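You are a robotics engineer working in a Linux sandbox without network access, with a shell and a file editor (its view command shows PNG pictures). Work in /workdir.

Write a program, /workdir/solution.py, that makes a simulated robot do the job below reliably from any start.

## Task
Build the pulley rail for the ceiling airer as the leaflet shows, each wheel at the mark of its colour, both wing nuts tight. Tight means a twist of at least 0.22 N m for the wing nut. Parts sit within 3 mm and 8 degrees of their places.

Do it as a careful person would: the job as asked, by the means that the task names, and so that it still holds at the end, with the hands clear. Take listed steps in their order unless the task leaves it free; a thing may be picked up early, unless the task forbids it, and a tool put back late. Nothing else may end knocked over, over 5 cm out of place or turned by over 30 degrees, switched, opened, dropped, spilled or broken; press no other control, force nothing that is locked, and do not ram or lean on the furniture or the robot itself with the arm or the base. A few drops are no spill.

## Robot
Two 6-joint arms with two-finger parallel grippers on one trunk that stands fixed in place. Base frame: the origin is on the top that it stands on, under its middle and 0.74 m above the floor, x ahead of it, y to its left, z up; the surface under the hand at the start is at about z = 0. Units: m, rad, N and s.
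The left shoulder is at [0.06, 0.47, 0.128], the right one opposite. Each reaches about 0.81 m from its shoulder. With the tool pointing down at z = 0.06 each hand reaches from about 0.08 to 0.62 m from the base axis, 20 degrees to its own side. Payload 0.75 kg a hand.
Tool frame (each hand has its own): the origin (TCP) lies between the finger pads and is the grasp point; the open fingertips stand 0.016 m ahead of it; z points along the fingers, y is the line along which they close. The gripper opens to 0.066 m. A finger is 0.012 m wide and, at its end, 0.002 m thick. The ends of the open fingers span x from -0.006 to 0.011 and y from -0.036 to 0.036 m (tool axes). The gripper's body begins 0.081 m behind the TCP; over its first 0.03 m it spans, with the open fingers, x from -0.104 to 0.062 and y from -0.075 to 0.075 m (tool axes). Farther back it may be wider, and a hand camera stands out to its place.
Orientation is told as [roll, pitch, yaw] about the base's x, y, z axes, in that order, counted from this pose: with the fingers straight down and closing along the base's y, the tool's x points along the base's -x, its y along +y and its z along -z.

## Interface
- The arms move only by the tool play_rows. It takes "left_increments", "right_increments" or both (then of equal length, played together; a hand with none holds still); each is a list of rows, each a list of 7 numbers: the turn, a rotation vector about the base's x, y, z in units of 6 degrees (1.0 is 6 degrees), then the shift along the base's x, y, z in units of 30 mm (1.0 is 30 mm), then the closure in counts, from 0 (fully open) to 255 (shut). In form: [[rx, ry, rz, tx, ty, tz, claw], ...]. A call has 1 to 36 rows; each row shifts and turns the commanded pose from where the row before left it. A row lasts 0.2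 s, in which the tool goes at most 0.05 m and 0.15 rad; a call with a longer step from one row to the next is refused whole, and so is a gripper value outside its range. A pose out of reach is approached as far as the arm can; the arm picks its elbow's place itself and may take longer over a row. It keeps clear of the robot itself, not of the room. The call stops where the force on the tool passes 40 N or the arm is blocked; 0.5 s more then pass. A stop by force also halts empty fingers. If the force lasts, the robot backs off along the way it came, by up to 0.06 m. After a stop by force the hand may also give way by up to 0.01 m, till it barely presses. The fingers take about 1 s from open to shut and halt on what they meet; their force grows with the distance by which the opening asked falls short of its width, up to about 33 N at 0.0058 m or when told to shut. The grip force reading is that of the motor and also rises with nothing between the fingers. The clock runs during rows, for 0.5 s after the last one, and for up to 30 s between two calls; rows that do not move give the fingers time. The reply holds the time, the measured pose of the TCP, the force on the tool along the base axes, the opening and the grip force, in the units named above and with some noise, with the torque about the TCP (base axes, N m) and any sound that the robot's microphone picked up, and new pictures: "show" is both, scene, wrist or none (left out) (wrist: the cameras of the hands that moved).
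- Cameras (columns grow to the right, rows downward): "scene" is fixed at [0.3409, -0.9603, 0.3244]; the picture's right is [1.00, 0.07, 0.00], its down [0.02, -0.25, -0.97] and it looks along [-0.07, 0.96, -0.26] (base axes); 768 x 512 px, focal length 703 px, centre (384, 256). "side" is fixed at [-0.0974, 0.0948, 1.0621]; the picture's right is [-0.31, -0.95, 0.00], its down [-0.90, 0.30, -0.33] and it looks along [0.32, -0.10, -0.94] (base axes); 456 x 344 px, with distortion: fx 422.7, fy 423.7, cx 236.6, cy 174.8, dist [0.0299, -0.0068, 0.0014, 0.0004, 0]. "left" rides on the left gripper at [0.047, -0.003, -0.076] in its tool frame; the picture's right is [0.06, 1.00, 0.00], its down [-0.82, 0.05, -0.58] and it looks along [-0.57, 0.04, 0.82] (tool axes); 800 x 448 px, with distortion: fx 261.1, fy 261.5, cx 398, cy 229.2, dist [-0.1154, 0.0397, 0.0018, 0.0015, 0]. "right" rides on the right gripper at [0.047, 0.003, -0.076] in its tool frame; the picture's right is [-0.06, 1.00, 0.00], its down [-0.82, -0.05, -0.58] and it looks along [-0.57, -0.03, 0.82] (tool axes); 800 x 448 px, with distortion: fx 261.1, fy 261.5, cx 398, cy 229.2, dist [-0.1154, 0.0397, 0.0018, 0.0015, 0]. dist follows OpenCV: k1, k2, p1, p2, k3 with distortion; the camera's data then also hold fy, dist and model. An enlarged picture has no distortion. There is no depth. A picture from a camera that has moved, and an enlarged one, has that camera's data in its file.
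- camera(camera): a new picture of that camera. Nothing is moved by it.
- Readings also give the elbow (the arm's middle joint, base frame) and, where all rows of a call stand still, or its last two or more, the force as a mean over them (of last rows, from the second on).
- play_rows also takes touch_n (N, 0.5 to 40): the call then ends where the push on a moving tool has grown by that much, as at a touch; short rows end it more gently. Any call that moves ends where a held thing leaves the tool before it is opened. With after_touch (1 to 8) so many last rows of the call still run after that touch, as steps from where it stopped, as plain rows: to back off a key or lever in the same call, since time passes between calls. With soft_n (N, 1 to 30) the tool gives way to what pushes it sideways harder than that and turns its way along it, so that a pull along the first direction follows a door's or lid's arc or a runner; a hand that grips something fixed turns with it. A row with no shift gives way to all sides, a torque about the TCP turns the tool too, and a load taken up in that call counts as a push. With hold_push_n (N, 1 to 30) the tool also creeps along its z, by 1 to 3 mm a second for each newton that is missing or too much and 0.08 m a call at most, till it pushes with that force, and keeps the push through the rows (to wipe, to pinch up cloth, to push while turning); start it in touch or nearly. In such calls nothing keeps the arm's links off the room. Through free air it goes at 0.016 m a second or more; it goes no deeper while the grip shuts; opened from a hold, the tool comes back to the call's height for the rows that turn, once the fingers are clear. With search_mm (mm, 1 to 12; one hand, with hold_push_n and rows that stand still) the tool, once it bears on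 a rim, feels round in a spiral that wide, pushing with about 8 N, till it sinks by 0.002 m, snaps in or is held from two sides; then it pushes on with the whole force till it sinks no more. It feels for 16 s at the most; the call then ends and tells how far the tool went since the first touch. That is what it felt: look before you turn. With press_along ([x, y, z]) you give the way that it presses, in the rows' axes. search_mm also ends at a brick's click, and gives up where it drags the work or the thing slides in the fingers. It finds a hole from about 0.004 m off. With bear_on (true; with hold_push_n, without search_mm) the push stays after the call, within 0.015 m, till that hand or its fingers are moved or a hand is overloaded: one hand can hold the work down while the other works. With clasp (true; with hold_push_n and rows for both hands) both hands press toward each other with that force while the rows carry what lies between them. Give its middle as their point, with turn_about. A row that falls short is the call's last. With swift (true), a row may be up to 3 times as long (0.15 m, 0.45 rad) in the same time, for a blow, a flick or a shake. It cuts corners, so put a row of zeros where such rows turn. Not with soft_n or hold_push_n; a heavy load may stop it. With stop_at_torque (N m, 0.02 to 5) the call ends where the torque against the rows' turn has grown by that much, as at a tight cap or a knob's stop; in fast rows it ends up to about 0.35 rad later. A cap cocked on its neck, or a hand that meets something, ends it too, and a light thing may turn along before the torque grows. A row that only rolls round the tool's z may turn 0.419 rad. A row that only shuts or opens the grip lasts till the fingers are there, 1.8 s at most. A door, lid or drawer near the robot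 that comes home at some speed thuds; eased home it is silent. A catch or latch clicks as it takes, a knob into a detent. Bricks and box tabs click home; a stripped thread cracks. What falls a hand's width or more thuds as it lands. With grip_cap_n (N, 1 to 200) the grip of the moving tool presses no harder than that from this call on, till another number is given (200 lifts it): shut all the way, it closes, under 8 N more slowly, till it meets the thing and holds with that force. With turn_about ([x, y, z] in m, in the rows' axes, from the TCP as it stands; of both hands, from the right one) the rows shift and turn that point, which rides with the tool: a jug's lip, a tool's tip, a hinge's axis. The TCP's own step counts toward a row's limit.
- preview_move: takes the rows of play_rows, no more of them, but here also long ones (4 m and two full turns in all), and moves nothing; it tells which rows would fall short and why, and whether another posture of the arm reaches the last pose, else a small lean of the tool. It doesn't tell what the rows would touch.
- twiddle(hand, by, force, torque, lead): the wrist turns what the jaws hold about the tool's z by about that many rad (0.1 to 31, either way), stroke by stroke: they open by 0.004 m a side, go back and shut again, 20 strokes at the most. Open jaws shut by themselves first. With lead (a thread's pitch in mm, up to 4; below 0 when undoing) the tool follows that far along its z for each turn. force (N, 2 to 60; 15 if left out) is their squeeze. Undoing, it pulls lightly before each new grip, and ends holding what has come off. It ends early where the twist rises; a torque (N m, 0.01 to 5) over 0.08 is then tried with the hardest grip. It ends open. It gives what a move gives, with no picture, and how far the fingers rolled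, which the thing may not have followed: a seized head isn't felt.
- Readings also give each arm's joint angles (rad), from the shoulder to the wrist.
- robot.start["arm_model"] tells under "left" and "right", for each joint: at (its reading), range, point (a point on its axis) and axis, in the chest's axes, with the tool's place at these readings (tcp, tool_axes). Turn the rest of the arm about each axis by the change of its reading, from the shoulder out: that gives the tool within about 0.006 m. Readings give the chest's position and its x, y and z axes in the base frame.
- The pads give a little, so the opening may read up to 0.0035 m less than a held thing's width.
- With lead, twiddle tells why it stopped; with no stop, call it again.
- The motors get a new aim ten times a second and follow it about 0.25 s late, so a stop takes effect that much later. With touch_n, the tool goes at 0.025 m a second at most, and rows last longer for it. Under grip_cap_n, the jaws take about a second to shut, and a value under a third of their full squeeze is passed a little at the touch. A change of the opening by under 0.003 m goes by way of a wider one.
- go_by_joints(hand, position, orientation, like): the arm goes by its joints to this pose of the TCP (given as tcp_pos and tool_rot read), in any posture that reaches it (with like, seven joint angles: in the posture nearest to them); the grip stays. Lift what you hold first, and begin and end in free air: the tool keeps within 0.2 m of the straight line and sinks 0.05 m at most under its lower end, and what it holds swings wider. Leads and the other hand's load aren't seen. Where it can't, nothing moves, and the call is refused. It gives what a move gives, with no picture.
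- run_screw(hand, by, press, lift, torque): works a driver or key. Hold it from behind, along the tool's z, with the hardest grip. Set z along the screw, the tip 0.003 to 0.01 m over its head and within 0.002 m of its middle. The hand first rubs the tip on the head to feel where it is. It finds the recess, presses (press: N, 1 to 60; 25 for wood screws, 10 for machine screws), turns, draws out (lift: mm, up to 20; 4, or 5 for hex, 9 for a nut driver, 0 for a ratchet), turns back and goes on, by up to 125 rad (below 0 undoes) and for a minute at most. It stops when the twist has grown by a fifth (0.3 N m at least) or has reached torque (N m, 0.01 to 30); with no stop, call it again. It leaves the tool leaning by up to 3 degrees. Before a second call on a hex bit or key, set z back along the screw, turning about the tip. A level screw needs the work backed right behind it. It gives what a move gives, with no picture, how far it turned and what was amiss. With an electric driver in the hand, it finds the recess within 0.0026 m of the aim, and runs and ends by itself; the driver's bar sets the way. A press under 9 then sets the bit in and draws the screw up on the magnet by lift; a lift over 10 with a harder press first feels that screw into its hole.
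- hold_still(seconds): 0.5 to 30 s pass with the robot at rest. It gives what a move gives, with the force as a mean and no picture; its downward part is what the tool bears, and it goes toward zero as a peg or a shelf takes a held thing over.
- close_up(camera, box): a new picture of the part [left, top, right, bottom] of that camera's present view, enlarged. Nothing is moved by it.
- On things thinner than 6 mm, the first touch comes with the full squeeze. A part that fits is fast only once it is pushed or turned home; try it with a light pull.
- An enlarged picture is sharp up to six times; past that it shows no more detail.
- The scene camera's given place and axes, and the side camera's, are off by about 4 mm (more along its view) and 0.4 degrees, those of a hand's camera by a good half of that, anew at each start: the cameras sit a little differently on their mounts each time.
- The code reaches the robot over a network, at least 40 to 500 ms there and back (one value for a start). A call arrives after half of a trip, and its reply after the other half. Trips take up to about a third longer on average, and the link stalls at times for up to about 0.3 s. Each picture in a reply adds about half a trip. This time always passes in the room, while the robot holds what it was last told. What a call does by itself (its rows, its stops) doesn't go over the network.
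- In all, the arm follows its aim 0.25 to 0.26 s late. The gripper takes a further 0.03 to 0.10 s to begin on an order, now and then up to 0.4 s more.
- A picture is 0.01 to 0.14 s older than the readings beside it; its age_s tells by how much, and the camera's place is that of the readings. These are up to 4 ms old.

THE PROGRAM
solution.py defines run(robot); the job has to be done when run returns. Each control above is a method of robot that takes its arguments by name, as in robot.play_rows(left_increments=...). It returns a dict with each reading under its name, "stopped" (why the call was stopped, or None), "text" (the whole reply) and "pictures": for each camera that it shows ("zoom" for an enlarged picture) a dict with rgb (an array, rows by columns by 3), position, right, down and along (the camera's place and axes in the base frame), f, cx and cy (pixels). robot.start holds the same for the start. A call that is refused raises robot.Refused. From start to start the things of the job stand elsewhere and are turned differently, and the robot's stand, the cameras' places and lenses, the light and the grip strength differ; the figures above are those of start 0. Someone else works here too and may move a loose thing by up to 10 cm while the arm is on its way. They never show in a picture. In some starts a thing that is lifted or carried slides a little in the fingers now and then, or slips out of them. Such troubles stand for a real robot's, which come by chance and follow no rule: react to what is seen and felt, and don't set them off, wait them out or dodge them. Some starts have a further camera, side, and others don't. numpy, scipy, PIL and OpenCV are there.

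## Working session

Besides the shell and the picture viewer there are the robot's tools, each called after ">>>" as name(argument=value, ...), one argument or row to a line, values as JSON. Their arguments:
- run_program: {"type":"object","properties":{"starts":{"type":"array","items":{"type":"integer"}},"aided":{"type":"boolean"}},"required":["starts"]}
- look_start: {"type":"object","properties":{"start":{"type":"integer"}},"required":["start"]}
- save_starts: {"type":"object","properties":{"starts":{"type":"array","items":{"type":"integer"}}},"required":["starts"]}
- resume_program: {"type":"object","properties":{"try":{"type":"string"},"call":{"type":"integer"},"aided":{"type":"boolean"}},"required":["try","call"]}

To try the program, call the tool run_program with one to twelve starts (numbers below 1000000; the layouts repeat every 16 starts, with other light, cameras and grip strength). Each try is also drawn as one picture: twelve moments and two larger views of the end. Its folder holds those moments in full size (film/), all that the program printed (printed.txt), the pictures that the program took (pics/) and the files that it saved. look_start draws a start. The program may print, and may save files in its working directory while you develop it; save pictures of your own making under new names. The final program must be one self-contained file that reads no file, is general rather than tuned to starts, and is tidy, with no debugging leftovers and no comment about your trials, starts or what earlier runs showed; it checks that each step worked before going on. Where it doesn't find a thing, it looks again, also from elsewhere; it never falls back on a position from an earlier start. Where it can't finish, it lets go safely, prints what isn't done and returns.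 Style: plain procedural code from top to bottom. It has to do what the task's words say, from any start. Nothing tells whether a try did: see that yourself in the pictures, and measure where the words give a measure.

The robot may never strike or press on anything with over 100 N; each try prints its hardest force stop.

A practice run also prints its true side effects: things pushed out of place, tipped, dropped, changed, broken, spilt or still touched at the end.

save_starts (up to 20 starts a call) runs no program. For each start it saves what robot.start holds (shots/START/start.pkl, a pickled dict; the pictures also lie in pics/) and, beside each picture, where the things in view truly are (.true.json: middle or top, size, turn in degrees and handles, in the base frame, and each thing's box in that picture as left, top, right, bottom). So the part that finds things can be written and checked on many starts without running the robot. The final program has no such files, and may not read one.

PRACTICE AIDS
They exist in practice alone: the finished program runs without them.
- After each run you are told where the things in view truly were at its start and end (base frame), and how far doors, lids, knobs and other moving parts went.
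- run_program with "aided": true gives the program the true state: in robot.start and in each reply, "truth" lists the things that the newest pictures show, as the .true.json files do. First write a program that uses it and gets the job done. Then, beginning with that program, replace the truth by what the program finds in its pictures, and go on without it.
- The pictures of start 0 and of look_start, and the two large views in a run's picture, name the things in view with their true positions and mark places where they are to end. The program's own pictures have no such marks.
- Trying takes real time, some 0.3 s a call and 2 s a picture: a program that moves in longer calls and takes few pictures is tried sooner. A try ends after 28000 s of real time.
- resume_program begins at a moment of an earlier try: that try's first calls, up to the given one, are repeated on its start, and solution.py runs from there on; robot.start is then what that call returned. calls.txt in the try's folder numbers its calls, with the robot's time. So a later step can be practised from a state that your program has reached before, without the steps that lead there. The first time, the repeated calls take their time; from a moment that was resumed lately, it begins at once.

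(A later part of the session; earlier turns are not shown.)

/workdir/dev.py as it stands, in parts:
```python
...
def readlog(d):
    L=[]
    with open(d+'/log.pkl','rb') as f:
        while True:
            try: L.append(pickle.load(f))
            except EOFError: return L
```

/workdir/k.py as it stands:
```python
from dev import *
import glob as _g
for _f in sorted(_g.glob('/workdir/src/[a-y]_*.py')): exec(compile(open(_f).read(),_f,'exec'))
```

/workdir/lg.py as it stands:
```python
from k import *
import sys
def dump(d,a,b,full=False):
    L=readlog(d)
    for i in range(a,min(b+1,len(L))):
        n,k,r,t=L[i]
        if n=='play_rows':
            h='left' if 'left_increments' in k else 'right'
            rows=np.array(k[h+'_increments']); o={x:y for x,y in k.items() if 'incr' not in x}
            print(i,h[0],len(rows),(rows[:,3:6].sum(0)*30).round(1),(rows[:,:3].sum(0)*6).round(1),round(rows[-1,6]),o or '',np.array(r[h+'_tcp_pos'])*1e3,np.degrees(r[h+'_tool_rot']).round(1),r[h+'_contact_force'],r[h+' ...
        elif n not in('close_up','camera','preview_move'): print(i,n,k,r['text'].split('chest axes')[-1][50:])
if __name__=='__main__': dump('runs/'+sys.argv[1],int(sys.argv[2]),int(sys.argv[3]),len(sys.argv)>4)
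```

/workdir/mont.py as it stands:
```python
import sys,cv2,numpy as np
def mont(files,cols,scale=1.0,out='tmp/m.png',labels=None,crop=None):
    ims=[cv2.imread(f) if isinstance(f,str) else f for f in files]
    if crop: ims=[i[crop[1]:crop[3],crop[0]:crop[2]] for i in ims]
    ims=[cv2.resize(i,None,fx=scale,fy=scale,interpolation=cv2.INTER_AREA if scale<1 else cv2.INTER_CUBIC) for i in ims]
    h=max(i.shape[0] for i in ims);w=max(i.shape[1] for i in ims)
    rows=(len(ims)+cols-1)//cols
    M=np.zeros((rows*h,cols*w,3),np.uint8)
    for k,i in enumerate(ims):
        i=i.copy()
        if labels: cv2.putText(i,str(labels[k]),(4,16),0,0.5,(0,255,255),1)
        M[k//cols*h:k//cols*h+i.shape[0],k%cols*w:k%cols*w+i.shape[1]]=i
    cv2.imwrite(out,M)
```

```bash
cd /workdir && grep -l "slipped" runs/*/printed.txt; python3 lg.py 029_start21 363 378; python3 - <<'E'
from v import *
L=readlog('runs/029_start21')
for i in (370,371,372,373,374): print(i,L[i][0],L[i][2]['text'][:900],'\n')
E
grep -n "slipped" -B3 -A12 runs/029_start21/trace.txt | cut -c1-700
```

```text
runs/029_start21/printed.txt
365 l 16 [221.1 -13.8 -23.5] [-19.9  -5.5 -12.3] 0  [453.   -4.4  82.8] [ -1.6 -21.3 -88.3] [0.7, -2.4, 1.5] 0.02 65.9 
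367 l 10 [  6.3   2.3 -35.2] [-0.4 -0.5  0.2] 0 {'touch_n': 8} [458.3  -1.6  49.5] [ -1.1 -21.6 -88.2] [0.5, -1.3, 2.3] 0.06 65.9 
368 l 4 [ 0.7 -0.1 -5.4] [-0.1  0.  -0.1] 0 {'touch_n': 8} [458.7  -1.9  45.4] [ -1.1 -21.8 -88.4] [-0.7, -0.9, 2.1] 0.03 65.9 
369 l 5 [  0.6   0.1 -12.4] [0.1 0.  0.2] 0 {'touch_n': 7} [459.9  -1.2  32.4] [ -1.2 -21.8 -88.4] [-0.8, 0.3, 2.1] 0.03 65.9 
370 l 1 [0. 0. 0.] [0. 0. 0.] 255  [459.9  -1.3  30.8] [ -1.3 -21.9 -88.1] [-3.1, 2.2, 2.4] -0.14 51.6 
371 l 5 [ 0.  0. 40.] [-0. -0. -0.] 255  [458.9   1.7  54.2] [ -2.4 -20.4 -87.9] [-3.0, 2.9, -3.2] -0.01 51.6 
372 l 10 [-5.3 -1.3 11.1] [-0.3  0.4 -0.2] 255  [454.9  -2.5  80.5] [ -1.8 -21.8 -87.9] [0.8, -1.1, 0.6] -0.04 51.6 
373 l 15 [-157.3  -92.7    4.6] [ 0.3  0.7 -3.5] 255  [289.8 -97.7  98.2] [ -1.7 -21.7 -92. ] [-3.5, 5.3, -1.2] 0.06 0.0 in row 9 (
374 go_by_joints {'hand': 'left', 'position': [0.2901608050331345, -0.09988530003954639, 0.11741723093715137], 'orientation': [-0.015000106562134352, -0.40811271150833694, -1.610188894542894]} 0]]
375 l 16 [-11.9 190.1 121.9] [21.8 20.9 88.2] 0 {'show': 'wrist'} [278.7  87.8 225.3] [-2.3  2.3 -1.5] [3.7, -5.5, 1.3] -0.05 65.9 
376 l 7 [102.3   9.6  11.5] [-0.1 -0.9 -0.5] 0 {'show': 'wrist'} [381.1 100.6 241.3] [-3.2  1.6 -1.6] [-5.7, 6.0, -3.9] 0.08 65.9 
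377 l 8 [-130.   -31.4  -10.4] [ 0.1  6.7 -0. ] 0 {'show': 'wrist'} [251.9  65.6 222.7] [-2.4  8.3 -1.4] [3.4, -6.4, 1.9] -0.05 65.9 
378 l 7 [-79.9  67.4  -0.5] [-0.5 19.8 -0.8] 0 {'show': 'wrist'} [171.1 133.3 230. ] [-4.1 27.7 -2.4] [2.5, -5.9, 2.5] 0.08 65.9 
370 play_rows t: 600.1
left_tcp_pos: [0.4599, -0.0013, 0.0308]
left_tool_rot: [-0.022, -0.382, -1.538]
left_contact_force: [-3.1, 2.2, 2.4]
left_mean force: [-0.47, -0.26, 3.64]
left_torque: [-0.23, 0.09, -0.14]
left_finger_gap: 0.0516
left_grasp_force: 29.0
left_joint angles: [0.778, 0.887, 0.0, 0.871, 0.305, 1.134, -0.859]
left_elbow: [0.2534, 0.2776, 0.2741]
right_tcp_pos: [0.2278, -0.4228, 0.2038]
right_tool_rot: [-0.025, -0.061, 0.028]
right_contact_force: [-0.2, -0.8, -0.7]
right_mean force: [0.0, 0.0, 0.01]
right_torque: [-0.01, 0.01, -0.01]
right_finger_gap: 0.0581
right_grasp_force: 0.1
right_joint angles: [0.323, -0.658, 0.0, 2.224, -0.042, 1.524, 0.295]
right_elbow: [-0.0685, -0.5112, 0.4018]
left joints allow a turn about the tool's z of: [2.094, -3.84]
chest position: [-0.0001, 0.0002, 0.1281]
chest axes: [[1.0, 0.0, 0.0], [0.0, 1.0, 0.0], [0.0, 0.0, 1.0]] 

371 play_rows t: 601.6
left_tcp_pos: [0.4589, 0.0017, 0.0542]
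left_tool_rot: [-0.042, -0.356, -1.534]
left_contact_force: [-3.0, 2.9, -3.2]
left_torque: [-0.07, -0.01, -0.01]
left_finger_gap: 0.0516
left_grasp_force: 28.6
left_joint angles: [0.778, 0.883, 0.0, 0.791, 0.286, 1.244, -0.826]
left_elbow: [0.2531, 0.2792, 0.2689]
right_tcp_pos: [0.2278, -0.4228, 0.2038]
right_tool_rot: [-0.025, -0.061, 0.028]
right_contact_force: [0.4, 0.1, -0.5]
right_torque: [-0.01, -0.03, -0.01]
right_finger_gap: 0.0581
right_grasp_force: 0.1
right_joint angles: [0.323, -0.658, 0.0, 2.224, -0.042, 1.524, 0.295]
right_elbow: [-0.0685, -0.5112, 0.4018]
left joints allow a turn about the tool's z of: [2.094, -3.84]
chest position: [-0.0001, 0.0002, 0.1281]
chest axes: [[1.0, 0.0, 0.0], [0.0, 1.0, 0.0], [0.0, 0.0, 1.0]] 

372 play_rows t: 604.2
left_tcp_pos: [0.4549, -0.0025, 0.0805]
left_tool_rot: [-0.031, -0.38, -1.534]
left_contact_force: [0.8, -1.1, 0.6]
left_torque: [0.01, 0.06, -0.04]
left_finger_gap: 0.0516
left_grasp_force: 28.7
left_joint angles: [0.785, 0.843, 0.0, 0.784, 0.293, 1.264, -0.81]
left_elbow: [0.25, 0.2829, 0.2832]
right_tcp_pos: [0.2278, -0.4228, 0.2038]
right_tool_rot: [-0.025, -0.061, 0.028]
right_contact_force: [0.1, -0.6, -0.2]
right_torque: [-0.02, -0.02, 0.0]
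right_finger_gap: 0.0581
right_grasp_force: 0.2
right_joint angles: [0.323, -0.658, 0.0, 2.224, -0.042, 1.524, 0.295]
right_elbow: [-0.0685, -0.5112, 0.4018]
left joints allow a turn about the tool's z of: [2.094, -3.84]
chest position: [-0.0001, 0.0002, 0.1281]
chest axes: [[1.0, 0.0, 0.0], [0.0, 1.0, 0.0], [0.0, 0.0, 1.0]] 

373 play_rows t: 606.5
left_tcp_pos: [0.2898, -0.0977, 0.0982]
left_tool_rot: [-0.029, -0.379, -1.606]
left_contact_force: [-3.5, 5.3, -1.2]
left_torque: [-0.02, -0.09, 0.06]
left_finger_gap: 0.0
left_grasp_force: 22.7
left_joint angles: [1.122, 0.757, 0.0, 0.883, 0.216, 1.183, -0.539]
left_elbow: [0.1671, 0.2447, 0.3061]
right_tcp_pos: [0.2278, -0.4228, 0.2038]
right_tool_rot: [-0.025, -0.061, 0.028]
right_contact_force: [-0.3, -0.4, 0.2]
right_torque: [0.0, 0.03, -0.01]
right_finger_gap: 0.0581
right_grasp_force: 0.1
right_joint angles: [0.323, -0.658, 0.0, 2.224, -0.042, 1.524, 0.295]
right_elbow: [-0.0685, -0.5112, 0.4018]
left joints allow a turn about the tool's z of: [2.443, -3.491]
chest position: [-0.0001, 0.0002, 0.1281]
chest axes: [[1.0, 0.0, 0.0], [0.0, 1.0, 0.0], [0.0, 0.0, 1.0]]
stopped in row 9 (left hand): the held thing left the tool; the commanded pose is now the measured one 

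374 go_by_joints t: 607.3
left_tcp_pos: [0.2894, -0.0972, 0.0979]
left_tool_rot: [-0.031, -0.376, -1.606]
left_contact_force: [-0.8, 2.6, -1.5]
left_torque: [-0.04, -0.06, -0.02]
left_finger_gap: 0.0
left_grasp_force: 23.1
left_joint angles: [1.122, 0.757, 0.0, 0.883, 0.216, 1.189, -0.539]
left_elbow: [0.1671, 0.2447, 0.3061]
right_tcp_pos: [0.2278, -0.4228, 0.2038]
right_tool_rot: [-0.025, -0.061, 0.028]
right_contact_force: [-0.4, 0.0, -0.3]
right_torque: [-0.01, 0.0, 0.04]
right_finger_gap: 0.0581
right_grasp_force: 0.1
right_joint angles: [0.323, -0.658, 0.0, 2.224, -0.042, 1.524, 0.295]
right_elbow: [-0.0685, -0.5112, 0.4018]
chest position: [-0.0001, 0.0002, 0.1281]
chest axes: [[1.0, 0.0, 0.0], [0.0, 1.0, 0.0], [0.0, 0.0, 1.0]] 

63-    
64-[364] plate [0.452 0.01 ] left 0.33 -88 1.25 
65-    (see,(0.95),([ 1. , 0.4,-2.3]),([ 0.2,-0.1])) 0.6/9/0.1 0.3/5/0.1 (at,([ 0.7, 0.5,-0.7])) (gap,0.0516) (turn,-180)
66:[373] Setback: the plate slipped out of the fingers
67-    (r,True,[(0.84),(0.53)]) (r,False,None) (p,np.False_,[(0.96)]) (r,True,((0.84),0)) (p,True,((0.8),0)) (r,True,((0.86),1)) (p,True,((0.8),4)) (r,True,((0.78),1)) (p,False,None) (r,True,((0.81),1)) (p,True,((0.65),30)) (r,False,None) (p,True,((0.7),58)) (r,False,None) (p,False,None) (r,True,((0.8),1)) (p,True,((0.8),32)) (r,True,[(0.81),(0.51)]) (r,False,None) (p,True,((0.63),12)) (r,True,((0.81),0)) (p,True,((0.89),15)) (r,True,((0.72),1)) (p,True,((0.9),16)) (r,True,((0.82),0)) (p,False,None) (r,True,((0.82),2)) (p,True,((0.64),25)) (r,False,None) (p,True,((0.73),57)) (r,False,None) (p,False,None) (r,True,((0.8),1)) (p,True,((0.8),32))
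68-[393] [('washer', array([ 0.461, -0.209]), 0.31), ('washer', array([ 0.463, -0.263]), 0.4), ('nut', array([ 0.427, -0.456]), 0.53), ('nut', array([ 0.354, -0.362]), 0.64), ('plate', array([ 0.382, -0.026]), 1.0)]
69-    
70-[394] plate [ 0.382 -0.026] right 0.17 90 0.37 
71-    (see,(0.96),([ 3.7, -1. ,-11.7]),([ 0.2,-0. ]))
72-[396] Setback: the plate is not where it was
73-    (r,True,[(0.83),(0.54)]) (r,False,None) (p,np.False_,[(0.96)]) (r,True,((0.82),0)) (p,True,((0.8),0)) (r,True,((0.83),1)) (p,True,((0.79),4)) (r,True,((0.8),0)) (p,False,None) (r,True,((0.8),1)) (p,True,((0.64),19)) (r,False,None) (p,True,((0.74),48)) (r,False,None) (p,False,None) (r,True,((0.8),2)) (p,True,((0.82),20)) (r,True,[(0.81),(0.52)]) (r,False,None) (p,True,((0.61),7)) (r,True,((0.78),0)) (p,True,((0.91),11)) (r,True,((0.77),1)) (p,True,((0.91),16)) (r,True,((0.84),0)) (p,False,None) (r,True,((0.81),0)) (p,True,((0.64),11)) (r,False,None) (p,True,((0.71),45)) (r,False,None) (p,False,None) (r,True,((0.8),3)) (p,True,((0.84),32))
74-[418] [('nut', array([ 0.427, -0.455]), 0.57), ('washer', array([ 0.464, -0.263]), 0.27), ('washer', array([ 0.461, -0.207]), 0.39), ('nut', array([ 0.354, -0.361]), 0.63), ('plate', array([ 0.382, -0.025]), 1.0)]
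75-    
76-[419] plate [ 0.382 -0.025] right 0.17 90 0.37 
77-    (see,(0.97),([ 3.5, -1. ,-11.9]),([ 0.2,-0.1]))
78-[421] Setback: the plate is not where it was
```

View /workdir/runs/029_start21/film.png

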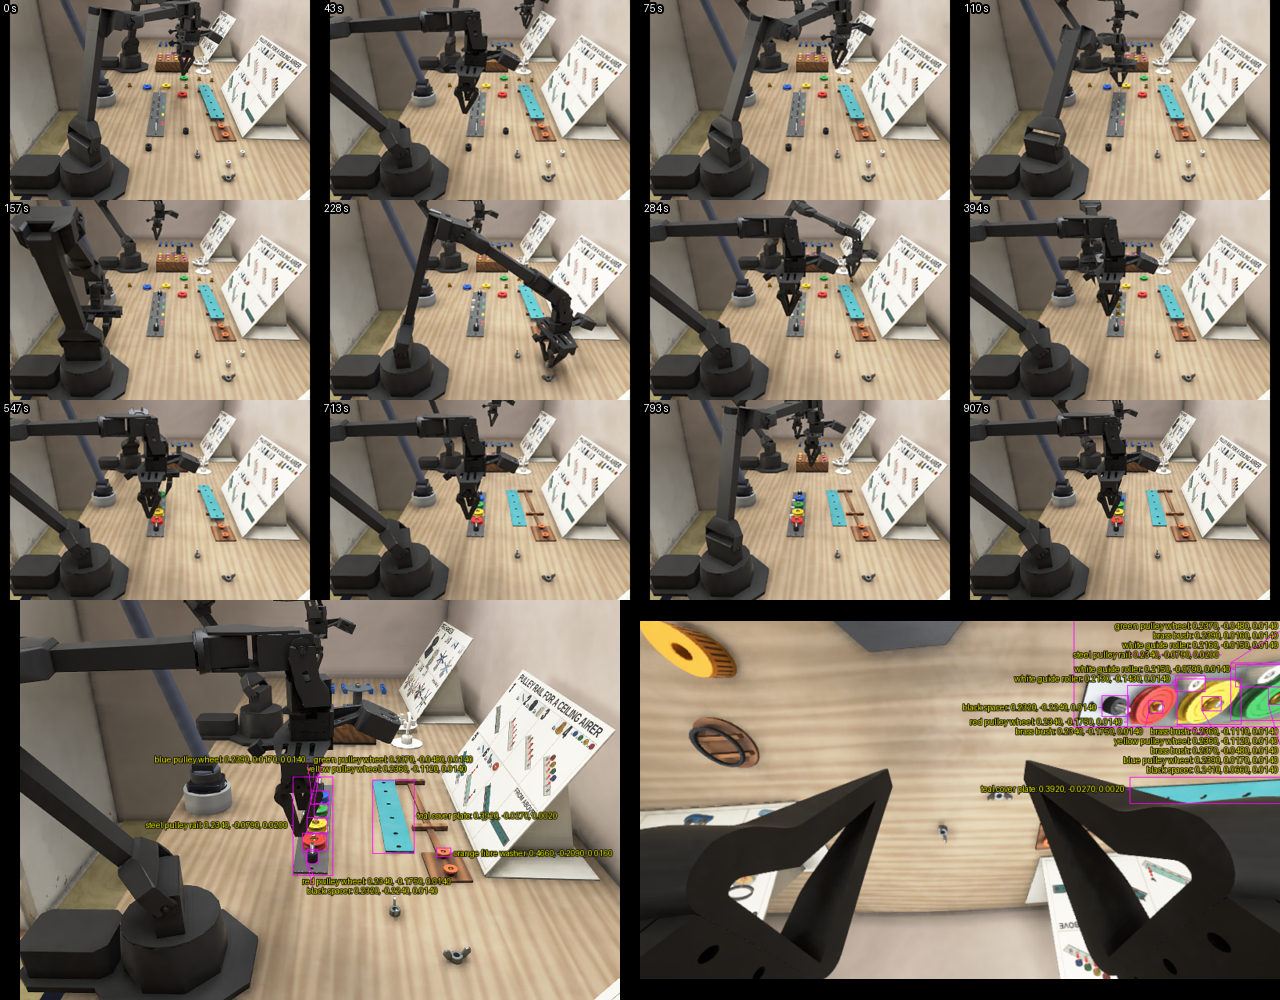

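```bash
cd /workdir && for d in runs/007_* runs/026_* runs/027* runs/028* runs/029_*; do echo -n "$d "; grep -A1 -E "^\[[0-9]+\] plate " $d/trace.txt 2>/dev/null | tr '\n' ' ' | sed 's/  */ /g' | cut -c1-420; echo; done; grep -h "Setback" runs/026*/printed.txt runs/007*/printed.txt| sort | uniq -c
```

```text
runs/007_start0 
runs/007_start1 
runs/007_start2 
runs/007_start3 
runs/007_start4 
runs/007_start5 
runs/007_start6 
runs/007_start7 
runs/026_start10 [717] plate [ 0.419 -0.021] right 0.33 89 0.72 (see,(0.81),([ 0.6,-0.2,-0.1]),([0.,0.])) 1.2/8/0.1 touched | 0.9/7/0.2 1.1/2/0.7 (at,([0.1,0.1,1.1])) (gap,0.0513) (turn,-180) (rail,((0.66),0)) (held,(0.85),([ 0.1,-0.3, 0.1, 0. ,-0. ,-0.7])) 1.4/7/0.2 0.9/3/0.5 0.5/1/0.5 (z,([ 0.9, 0.1,11.5]),([ 0.3, 0.5,-0.2])) (Z,([ 1.2, 0.5,-0.5]),([ 0.5, 0.4,-0.2])) (rail,((0.92),1)) (see,(0.87),([ 0. ,-0. , 0.4]),([-0.1, 0. ])) 

runs/026_start11 [532] plate [ 0.435 -0.073] right 0 94 0.37 (see,(0.94),([ 1.3, 1.1,-1.3]),([ 0.1,-0.1])) 1.7/6/0.4 touched | 0.4/5/0.2 1.3/3/0.2 (at,([0.5,0.6,1.9])) (at,([1.3,1.4,1.2])) (gap,0.0515) (turn,-180) (rail,((0.76),0)) (held,(0.91),([ 0.4,-0.3,-0.1,-0.2,-0. ,-1.5])) 1.0/8/0.3 1.0/4/0.5 1.3/1/0.5 1.3/-0/0.4 | 1.6/6/0.4 0.2/3/0.2 (Z,([ 1. , 1. ,16.8]),([-0.1,-0.2, 0. ])) (z,([ 0.9, 0.8,13.9]),([ 0.3,-0.5, 0. ])) (Z,([0.1,0

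runs/026_start12 
runs/026_start13 [526] plate [ 0.419 -0.086] right 0 91 0.05 (see,(0.92),([ 0.2, 1. ,-1. ]),([0.1,0. ])) 1.4/10/0.1 0.9/3/0.2 (at,([ 0.5,-0.4, 0.3])) (gap,0.0514) (turn,-180) (rail,((0.7),1)) (held,(0.9),([ 0. ,-0.9,-0.1,-0.5,-0. ,-1.5])) 1.1/8/0.2 0.6/2/0.3 (z,([-0. , 0.3,11.8]),([-0. ,-0.4,-0.2])) (Z,([-0.4, 0.2,-0.1]),([-0. ,-0.4,-0.2])) (rail,((0.89),0)) (see,(0.83),([ 0.5,-1.5, 3.6]),([-0.2, 0.8])) 

runs/026_start8 [666] plate [ 0.43 -0.147] right 0 90 0.05 (see,(0.93),([ 0. ,-0.2,-0.1]),([-0.1,-0. ])) 1.0/7/0.5 0.5/3/0.4 (at,([ 0.1,-0.3, 1.3])) (gap,0.0516) (turn,-180) (rail,((0.72),0)) (held,(0.9),([ 0.1,-0.3,-0.1, 0.3,-0.2,-0.7])) 0.7/7/0.4 0.6/2/0.4 0.5/2/0.3 (z,([ 0.6, 0.5,13.5]),([ 0.2, 0.3,-0. ])) (Z,([ 0.3,-0.3, 2. ]),([ 0.2, 0.2,-0.1])) (z,([0.8,0.8,1.7]),([ 0.5, 0.2,-0.2])) (rail,((0.71),2)) (held,(0.9),([-0.1,-0. ,-0

runs/026_start9 [441] plate [ 0.431 -0.042] right 0.17 91 0.71 (see,(0.92),([ 1.3,-0.9,-0.6]),([0.,0.])) 0.6/6/0.3 0.2/4/0.4 (at,([0.5,0.1,0.4])) (gap,0.0514) (turn,-180) (rail,((0.71),0)) (held,(0.9),([ 0.3,-0.9, 0. , 0.2,-0.2,-0.9])) 1.1/8/0.2 0.5/3/0.1 (z,([ 0.6, 0. ,13. ]),([ 0.3,-0.2,-0.3])) (Z,([ 1.2, 0.5,-0.2]),([ 0.2,-0.2, 0.2])) (rail,((0.92),2)) (see,(0.9),([-0. ,-0.2, 1.2]),([-0.3, 0.4])) 

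runs/027_start12 
runs/028_start12 
runs/029_start14 [509] plate [ 0.429 -0.075] right 0 90 0.23 (see,(0.94),([ 0.6, 0.4,-0.4]),([-0.,-0.])) 2.0/9/0.6 1.1/3/0.4 1.4/1/0.6 1.0/-1/0.2 (at,([1.3,0.6,3.5])) (at,([ 0.4, 0.2,-0.5])) (gap,0.0514) (turn,-180) (rail,((0.7),0)) (held,(0.9),([-0. ,-0.6,-0. ,-0. , 0. ,-0.3])) 1.8/5/0.7 1.9/4/0.4 1.0/1/0.5 0.7/1/0.8 | 1.0/7/0.2 1.2/4/0.1 0.2/2/0.2 (z,([-0.2, 0.2,11.9]),([-0.1,-0.2, 0. ])) (Z,([-0. , 0.6,-0.2]),([ 0. ,-0.3, 0. ])) (

runs/029_start15 [525] plate [ 0.405 -0.093] right 0 89 0.03 (see,(0.85),([0.4,0.4,0.4]),([-0. , 0.2])) 3.5/10/0.6 2.6/0/0.4 0.9/0/0.2 (at,([2.2,1. ,1.7])) (at,([-1.4, 0.4,-0.3])) (gap,0.0512) (turn,0) (rail,((0.71),0)) (held,(0.85),([ 0. ,-0.4, 0.1,-0.3,-0.2,-0.8])) 1.1/8/0.2 0.6/4/0.4 0.2/2/0.6 (z,([ 0.7, 0.5,10.8]),([0.5,0.5,0. ])) (Z,([ 0.1, 0.1,-0.7]),([0.3,0.6,0.1])) (rail,((0.88),2)) (see,(0.85),([ 0. , 0.1,-0.7]),([-0.1,-0. ]

runs/029_start16 [568] plate [ 0.426 -0.078] right 0 91 0.16 (see,(0.87),([ 0.7, 0.3,-0.7]),([0.1,0.1])) 0.8/8/0.2 0.8/2/0.4 (at,([-0.5,-1.2,-1.9])) (gap,0.0513) (turn,-180) (rail,((0.7),0)) (held,(0.87),([ 0.2,-0.4, 0.1,-0.3,-0.1,-0.6])) 1.1/6/0.4 1.1/4/0.4 2.1/1/0.5 1.0/-2/0.7 | 1.8/5/0.4 0.3/4/0.2 (Z,([-0.5, 0.9,16.6]),([-0.1, 0.1,-0.1])) (z,([ 0.6, 0.7,16.1]),([ 0. ,-0.1,-0.1])) (rail,((0.7),0)) (held,(0.86),([-0. , 0. , 0. , 0. 

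runs/029_start18 [366] plate [0.453 0.001] right 0.33 87 1.7 (see,(0.95),([ 0.1,-0.9, 0.1]),([-0. , 0.1])) 1.7/9/0.2 0.5/4/0.1 (at,([ 1. ,-0.2, 2. ])) (at,([ 0.8,-0.6,-0. ])) (gap,0.0513) (turn,-180) (rail,((0.75),1)) (held,(0.95),([-0. ,-0. , 0.1, 0.3,-0.1, 0.1])) 1.1/7/0.1 1.0/3/0.2 1.3/2/0.3 0.7/0/0.7 | 0.6/6/0.2 1.2/4/0.3 0.8/2/0.5 1.1/1/0.4 | 1.1/8/0.2 0.8/3/0.1 (z,([ 1.6, 0.7,14.4]),([ 0.4, 0.2,-0.3])) (Z,([ 1.1,-0.9,10.5]),([ 

runs/029_start19 [622] plate [ 0.426 -0.05 ] right 0.17 90 0.44 (see,(0.94),([ 0.4,-0.4,-0.4]),([ 0.1,-0. ])) 1.0/7/0.1 0.9/3/0.0 (at,([ 0.5,-0.4,-0. ])) (gap,0.0514) (turn,-180) (rail,((0.75),1)) (held,(0.91),([ 0.2,-0.5,-0.1,-0.1,-0. ,-0.5])) 0.7/8/0.2 1.7/3/0.2 1.3/-0/0.4 0.9/-0/0.5 | 0.8/9/0.1 1.9/1/0.2 2.2/0/0.2 0.7/0/0.6 (Z,([ 1.1, 1.5,16.6]),([0.7,0. ,0. ])) (z,([ 1.1, 1.5,16.5]),([0.8,0. ,0. ])) (rail,((0.74),1)) (held,(0.91)

runs/029_start20 [490] plate [ 0.43 -0.048] right 0.17 90 0.47 (see,(0.94),([ 0.2,-0.6, 0.7]),([-0.1,-0. ])) 1.3/8/0.1 0.7/4/0.1 (at,([ 1.5, 0.1,-0.3])) (gap,0.0515) (turn,-180) (rail,((0.69),1)) (held,(0.92),([-0.2,-0.5, 0. ,-0.1,-0.2,-0.3])) 1.0/9/0.4 0.5/1/0.1 (z,([ 0.5,-0.6,14.2]),([ 0.2,-0. ,-0.2])) (Z,([-0.3, 0.8,-0.4]),([0.5,0.3,0.1])) (rail,((0.86),4)) (see,(0.86),([ 0. ,-0.4, 1.9]),([-0.2, 0.6])) 

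runs/029_start21 [364] plate [0.452 0.01 ] left 0.33 -88 1.25 (see,(0.95),([ 1. , 0.4,-2.3]),([ 0.2,-0.1])) 0.6/9/0.1 0.3/5/0.1 (at,([ 0.7, 0.5,-0.7])) (gap,0.0516) (turn,-180) -- [394] plate [ 0.382 -0.026] right 0.17 90 0.37 (see,(0.96),([ 3.7, -1. ,-11.7]),([ 0.2,-0. ])) -- [419] plate [ 0.382 -0.025] right 0.17 90 0.37 (see,(0.97),([ 3.5, -1. ,-11.9]),([ 0.2,-0.1])) -- [444] plate [ 0.381 -0.025] right 0.17 90 0.37 (see,(0.96),([

runs/029_start22 [454] plate [ 0.444 -0.005] right 0.33 95 1.4 (see,(0.91),([ 0.7,-0.5, 0.2]),([-0.1, 0.1])) 3.1/12/0.6 1.1/-3/0.2 | 1.4/7/0.4 1.3/3/0.4 (at,([1.3,0.1,2.2])) (at,([-1.2,-0.9,-3.6])) (gap,0.0516) (turn,-180) (rail,((0.7),1)) (held,(0.93),([ 0. ,-0.2, 0.1,-0.4,-0.3,-0.5])) 1.0/7/0.1 2.1/1/0.7 0.5/1/0.2 (Z,([ 1.9, 1.8,16.7]),([ 0.3,-0.2,-0.1])) (Z,([ 2.1, 2.2,16.7]),([ 0.6,-0.5,-0.1])) (rail,((0.7),0)) (held,(0.92),([-0.

runs/029_start23 [550] plate [ 0.441 -0.016] right 0.33 92 1.0 (see,(0.93),([-0. ,-0.6, 0. ]),([-0. ,-0.1])) 1.3/7/0.2 0.9/2/0.4 (at,([-0.3, 1.1, 1.2])) (gap,0.0516) (turn,-180) (rail,((0.75),0)) (held,(0.93),([-0.2,-0.9, 0.1,-0.2,-0.1,-0.3])) 0.4/7/0.1 2.8/1/0.9 0.8/0/0.4 1.0/0/0.2 | 0.6/6/0.4 0.7/4/0.2 (z,([-0.2,-0.9,10.5]),([0.4,0.3,0. ])) (Z,([ 0.8,-0.4,-0.5]),([ 0.3, 0.2,-0. ])) (rail,((0.93),2)) (see,(0.91),([ 0.1,-0.3, 1.1]),(

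runs/029_start24 [427] plate [ 0.429 -0.147] right 0 90 0.05 (see,(0.92),([ 0.5,-0. , 0.3]),([-0. , 0.1])) 0.9/8/0.2 1.2/4/0.3 1.1/1/0.5 0.5/1/0.5 (at,([0.9,0.4,1.3])) (at,([-0.1,-0.5,-0.5])) (gap,0.0514) (turn,-180) (rail,((0.73),0)) (held,(0.88),([ 0.1,-0.4, 0.1,-0.2,-0.1,-0.6])) 1.0/9/0.1 0.6/2/0.4 (z,([ 0.3, 0.1,11.9]),([0. ,0.1,0.1])) (Z,([ 0.1,-0.2,-0.3]),([0.3,0.2,0.1])) (rail,((0.96),0)) (see,(0.94),([-0. ,-0. , 0.2]),([0.,0.

runs/029_start27 [451] plate [ 0.437 -0.073] right 0 94 0.39 (see,(0.92),([ 1.2, 0.9,-1.2]),([ 0.1,-0.1])) 0.6/6/0.2 touched | 1.3/3/0.2 touched | 1.8/2/0.4 touched | 0.3/8/0.2 1.7/1/0.6 (at,([1.6,1.2,2.2])) (at,([-0.3,-0.8,-3.7])) (gap,0.0515) (turn,-180) (rail,((0.75),0)) (held,(0.9),([ 0.5,-0.5, 0. ,-0.1,-0. ,-0.6])) 1.0/7/0.1 1.0/2/0.1 0.8/1/0.2 1.3/0/0.3 | 1.6/5/0.1 1.2/4/0.2 1.5/-1/0.3 | 1.3/7/0.3 0.5/3/0.3 (z,([ 0.2, 0.4,11.9]

runs/029_start28 [601] plate [ 0.447 -0.043] right 0.33 87 0.8 (see,(0.91),([ 0.8,-0.2,-0.2]),([ 0.2,-0. ])) 0.7/6/0.5 1.9/-2/0.3 | 0.7/6/0.2 1.8/3/0.1 1.9/-0/0.4 0.6/-1/0.3 (at,([0.5,0.4,0.5])) (gap,0.0514) (turn,-180) (rail,((0.74),1)) (held,(0.92),([ 0.3,-0.5,-0.5, 1.2, 0.1,-0.6])) 1.3/7/0.0 1.2/3/0.1 1.0/2/0.1 0.9/-1/0.2 | 1.0/8/0.1 0.6/4/0.1 (z,([ 0.9, 0.1,10.7]),([ 0.1, 0.2,-0. ])) (Z,([ 0.2, 0.2,-0.1]),([0.5,0.2,0. ])) (rail,(

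      5 Setback: it found no way there; nothing moved
      5 Setback: no washer was found
      2 Setback: the bush does not go on its pin
      1 Setback: the bush was not gripped
      1 Setback: the plate does not go on its pin
      4 Setback: the rail was not found
      1 Setback: the red does not go on its pin
      5 Setback: the roller does not go on its pin
      1 Setback: the roller is not where it was
      3 Setback: the spacer is not where it was
      1 Setback: the washer was not gripped
```

```bash
cd /workdir && python3 - <<'E'
from dev import *
for d in sorted(glob.glob('runs/*')):
    if not os.path.exists(d+'/log.pkl'): continue
    L=readlog(d)
    for i,l in enumerate(L):
        if 'left the tool' in l[2].get('text',''):
            h='left' if 'left_increments' in l[1] else 'right'
            prev=[L[k][2] for k in range(i-1,0,-1) if 'left_tcp_pos' in L[k][2]][:3]
            print(d,i,h,l[2]['stopped'],[ (p['t'],p[h+'_finger_gap'],p[h+'_tcp_pos'],p[h+'_tool_rot']) for p in prev[::-1]],l[2]['t'],l[2][h+'_tcp_pos'])
E
```

```text
Traceback (most recent call last):
  File "<stdin>", line 6, in <module>
AttributeError: 'tuple' object has no attribute 'get'
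```

```bash
cd /workdir && python3 - <<'E'
from dev import *
for d in sorted(glob.glob('runs/*')):
    if not os.path.exists(d+'/log.pkl'): continue
    L=readlog(d)
    for i,l in enumerate(L):
        if len(l)>2 and isinstance(l[2],dict) and 'left the tool' in l[2].get('text',''):
            h='left' if 'left_increments' in l[1] else 'right'
            prev=[L[k][2] for k in range(i-1,0,-1) if 'left_tcp_pos' in L[k][2]][:3]
            print(d,i,h,l[2]['stopped'],[ (p['t'],p[h+'_finger_gap'],p[h+'_tcp_pos'],p[h+'_tool_rot']) for p in prev[::-1]],l[2]['t'],l[2][h+'_tcp_pos'])
E
grep -h -E "^\[[0-9]+\] plate|^plate" runs/007*/printed.txt runs/0[01]*/trace.txt | cut -c1-200 | head -20
```

```text
runs/017_start4 14 right stopped in row 1 (right hand): the held thing left the tool; the commanded pose is now the measured one [(711.0, 0.0658, [0.4286, -0.0342, 0.0223], [0.009, 0.003, 1.489]), (712.9, 0.0515, [0.4284, -0.0352, 0.0224], [0.01, 0.005, 1.487]), (714.6, 0.0031, [0.428, -0.0356, 0.0548], [0.021, 0.019, 1.489])] 715.6 [0.4276, -0.0358, 0.0564]
runs/029_start21 373 left stopped in row 9 (left hand): the held thing left the tool; the commanded pose is now the measured one [(600.1, 0.0516, [0.4599, -0.0013, 0.0308], [-0.022, -0.382, -1.538]), (601.6, 0.0516, [0.4589, 0.0017, 0.0542], [-0.042, -0.356, -1.534]), (604.2, 0.0516, [0.4549, -0.0025, 0.0805], [-0.031, -0.38, -1.534])] 606.5 [0.2898, -0.0977, 0.0982]grep: runs/0[01]*/trace.txt: No such file or directory
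```

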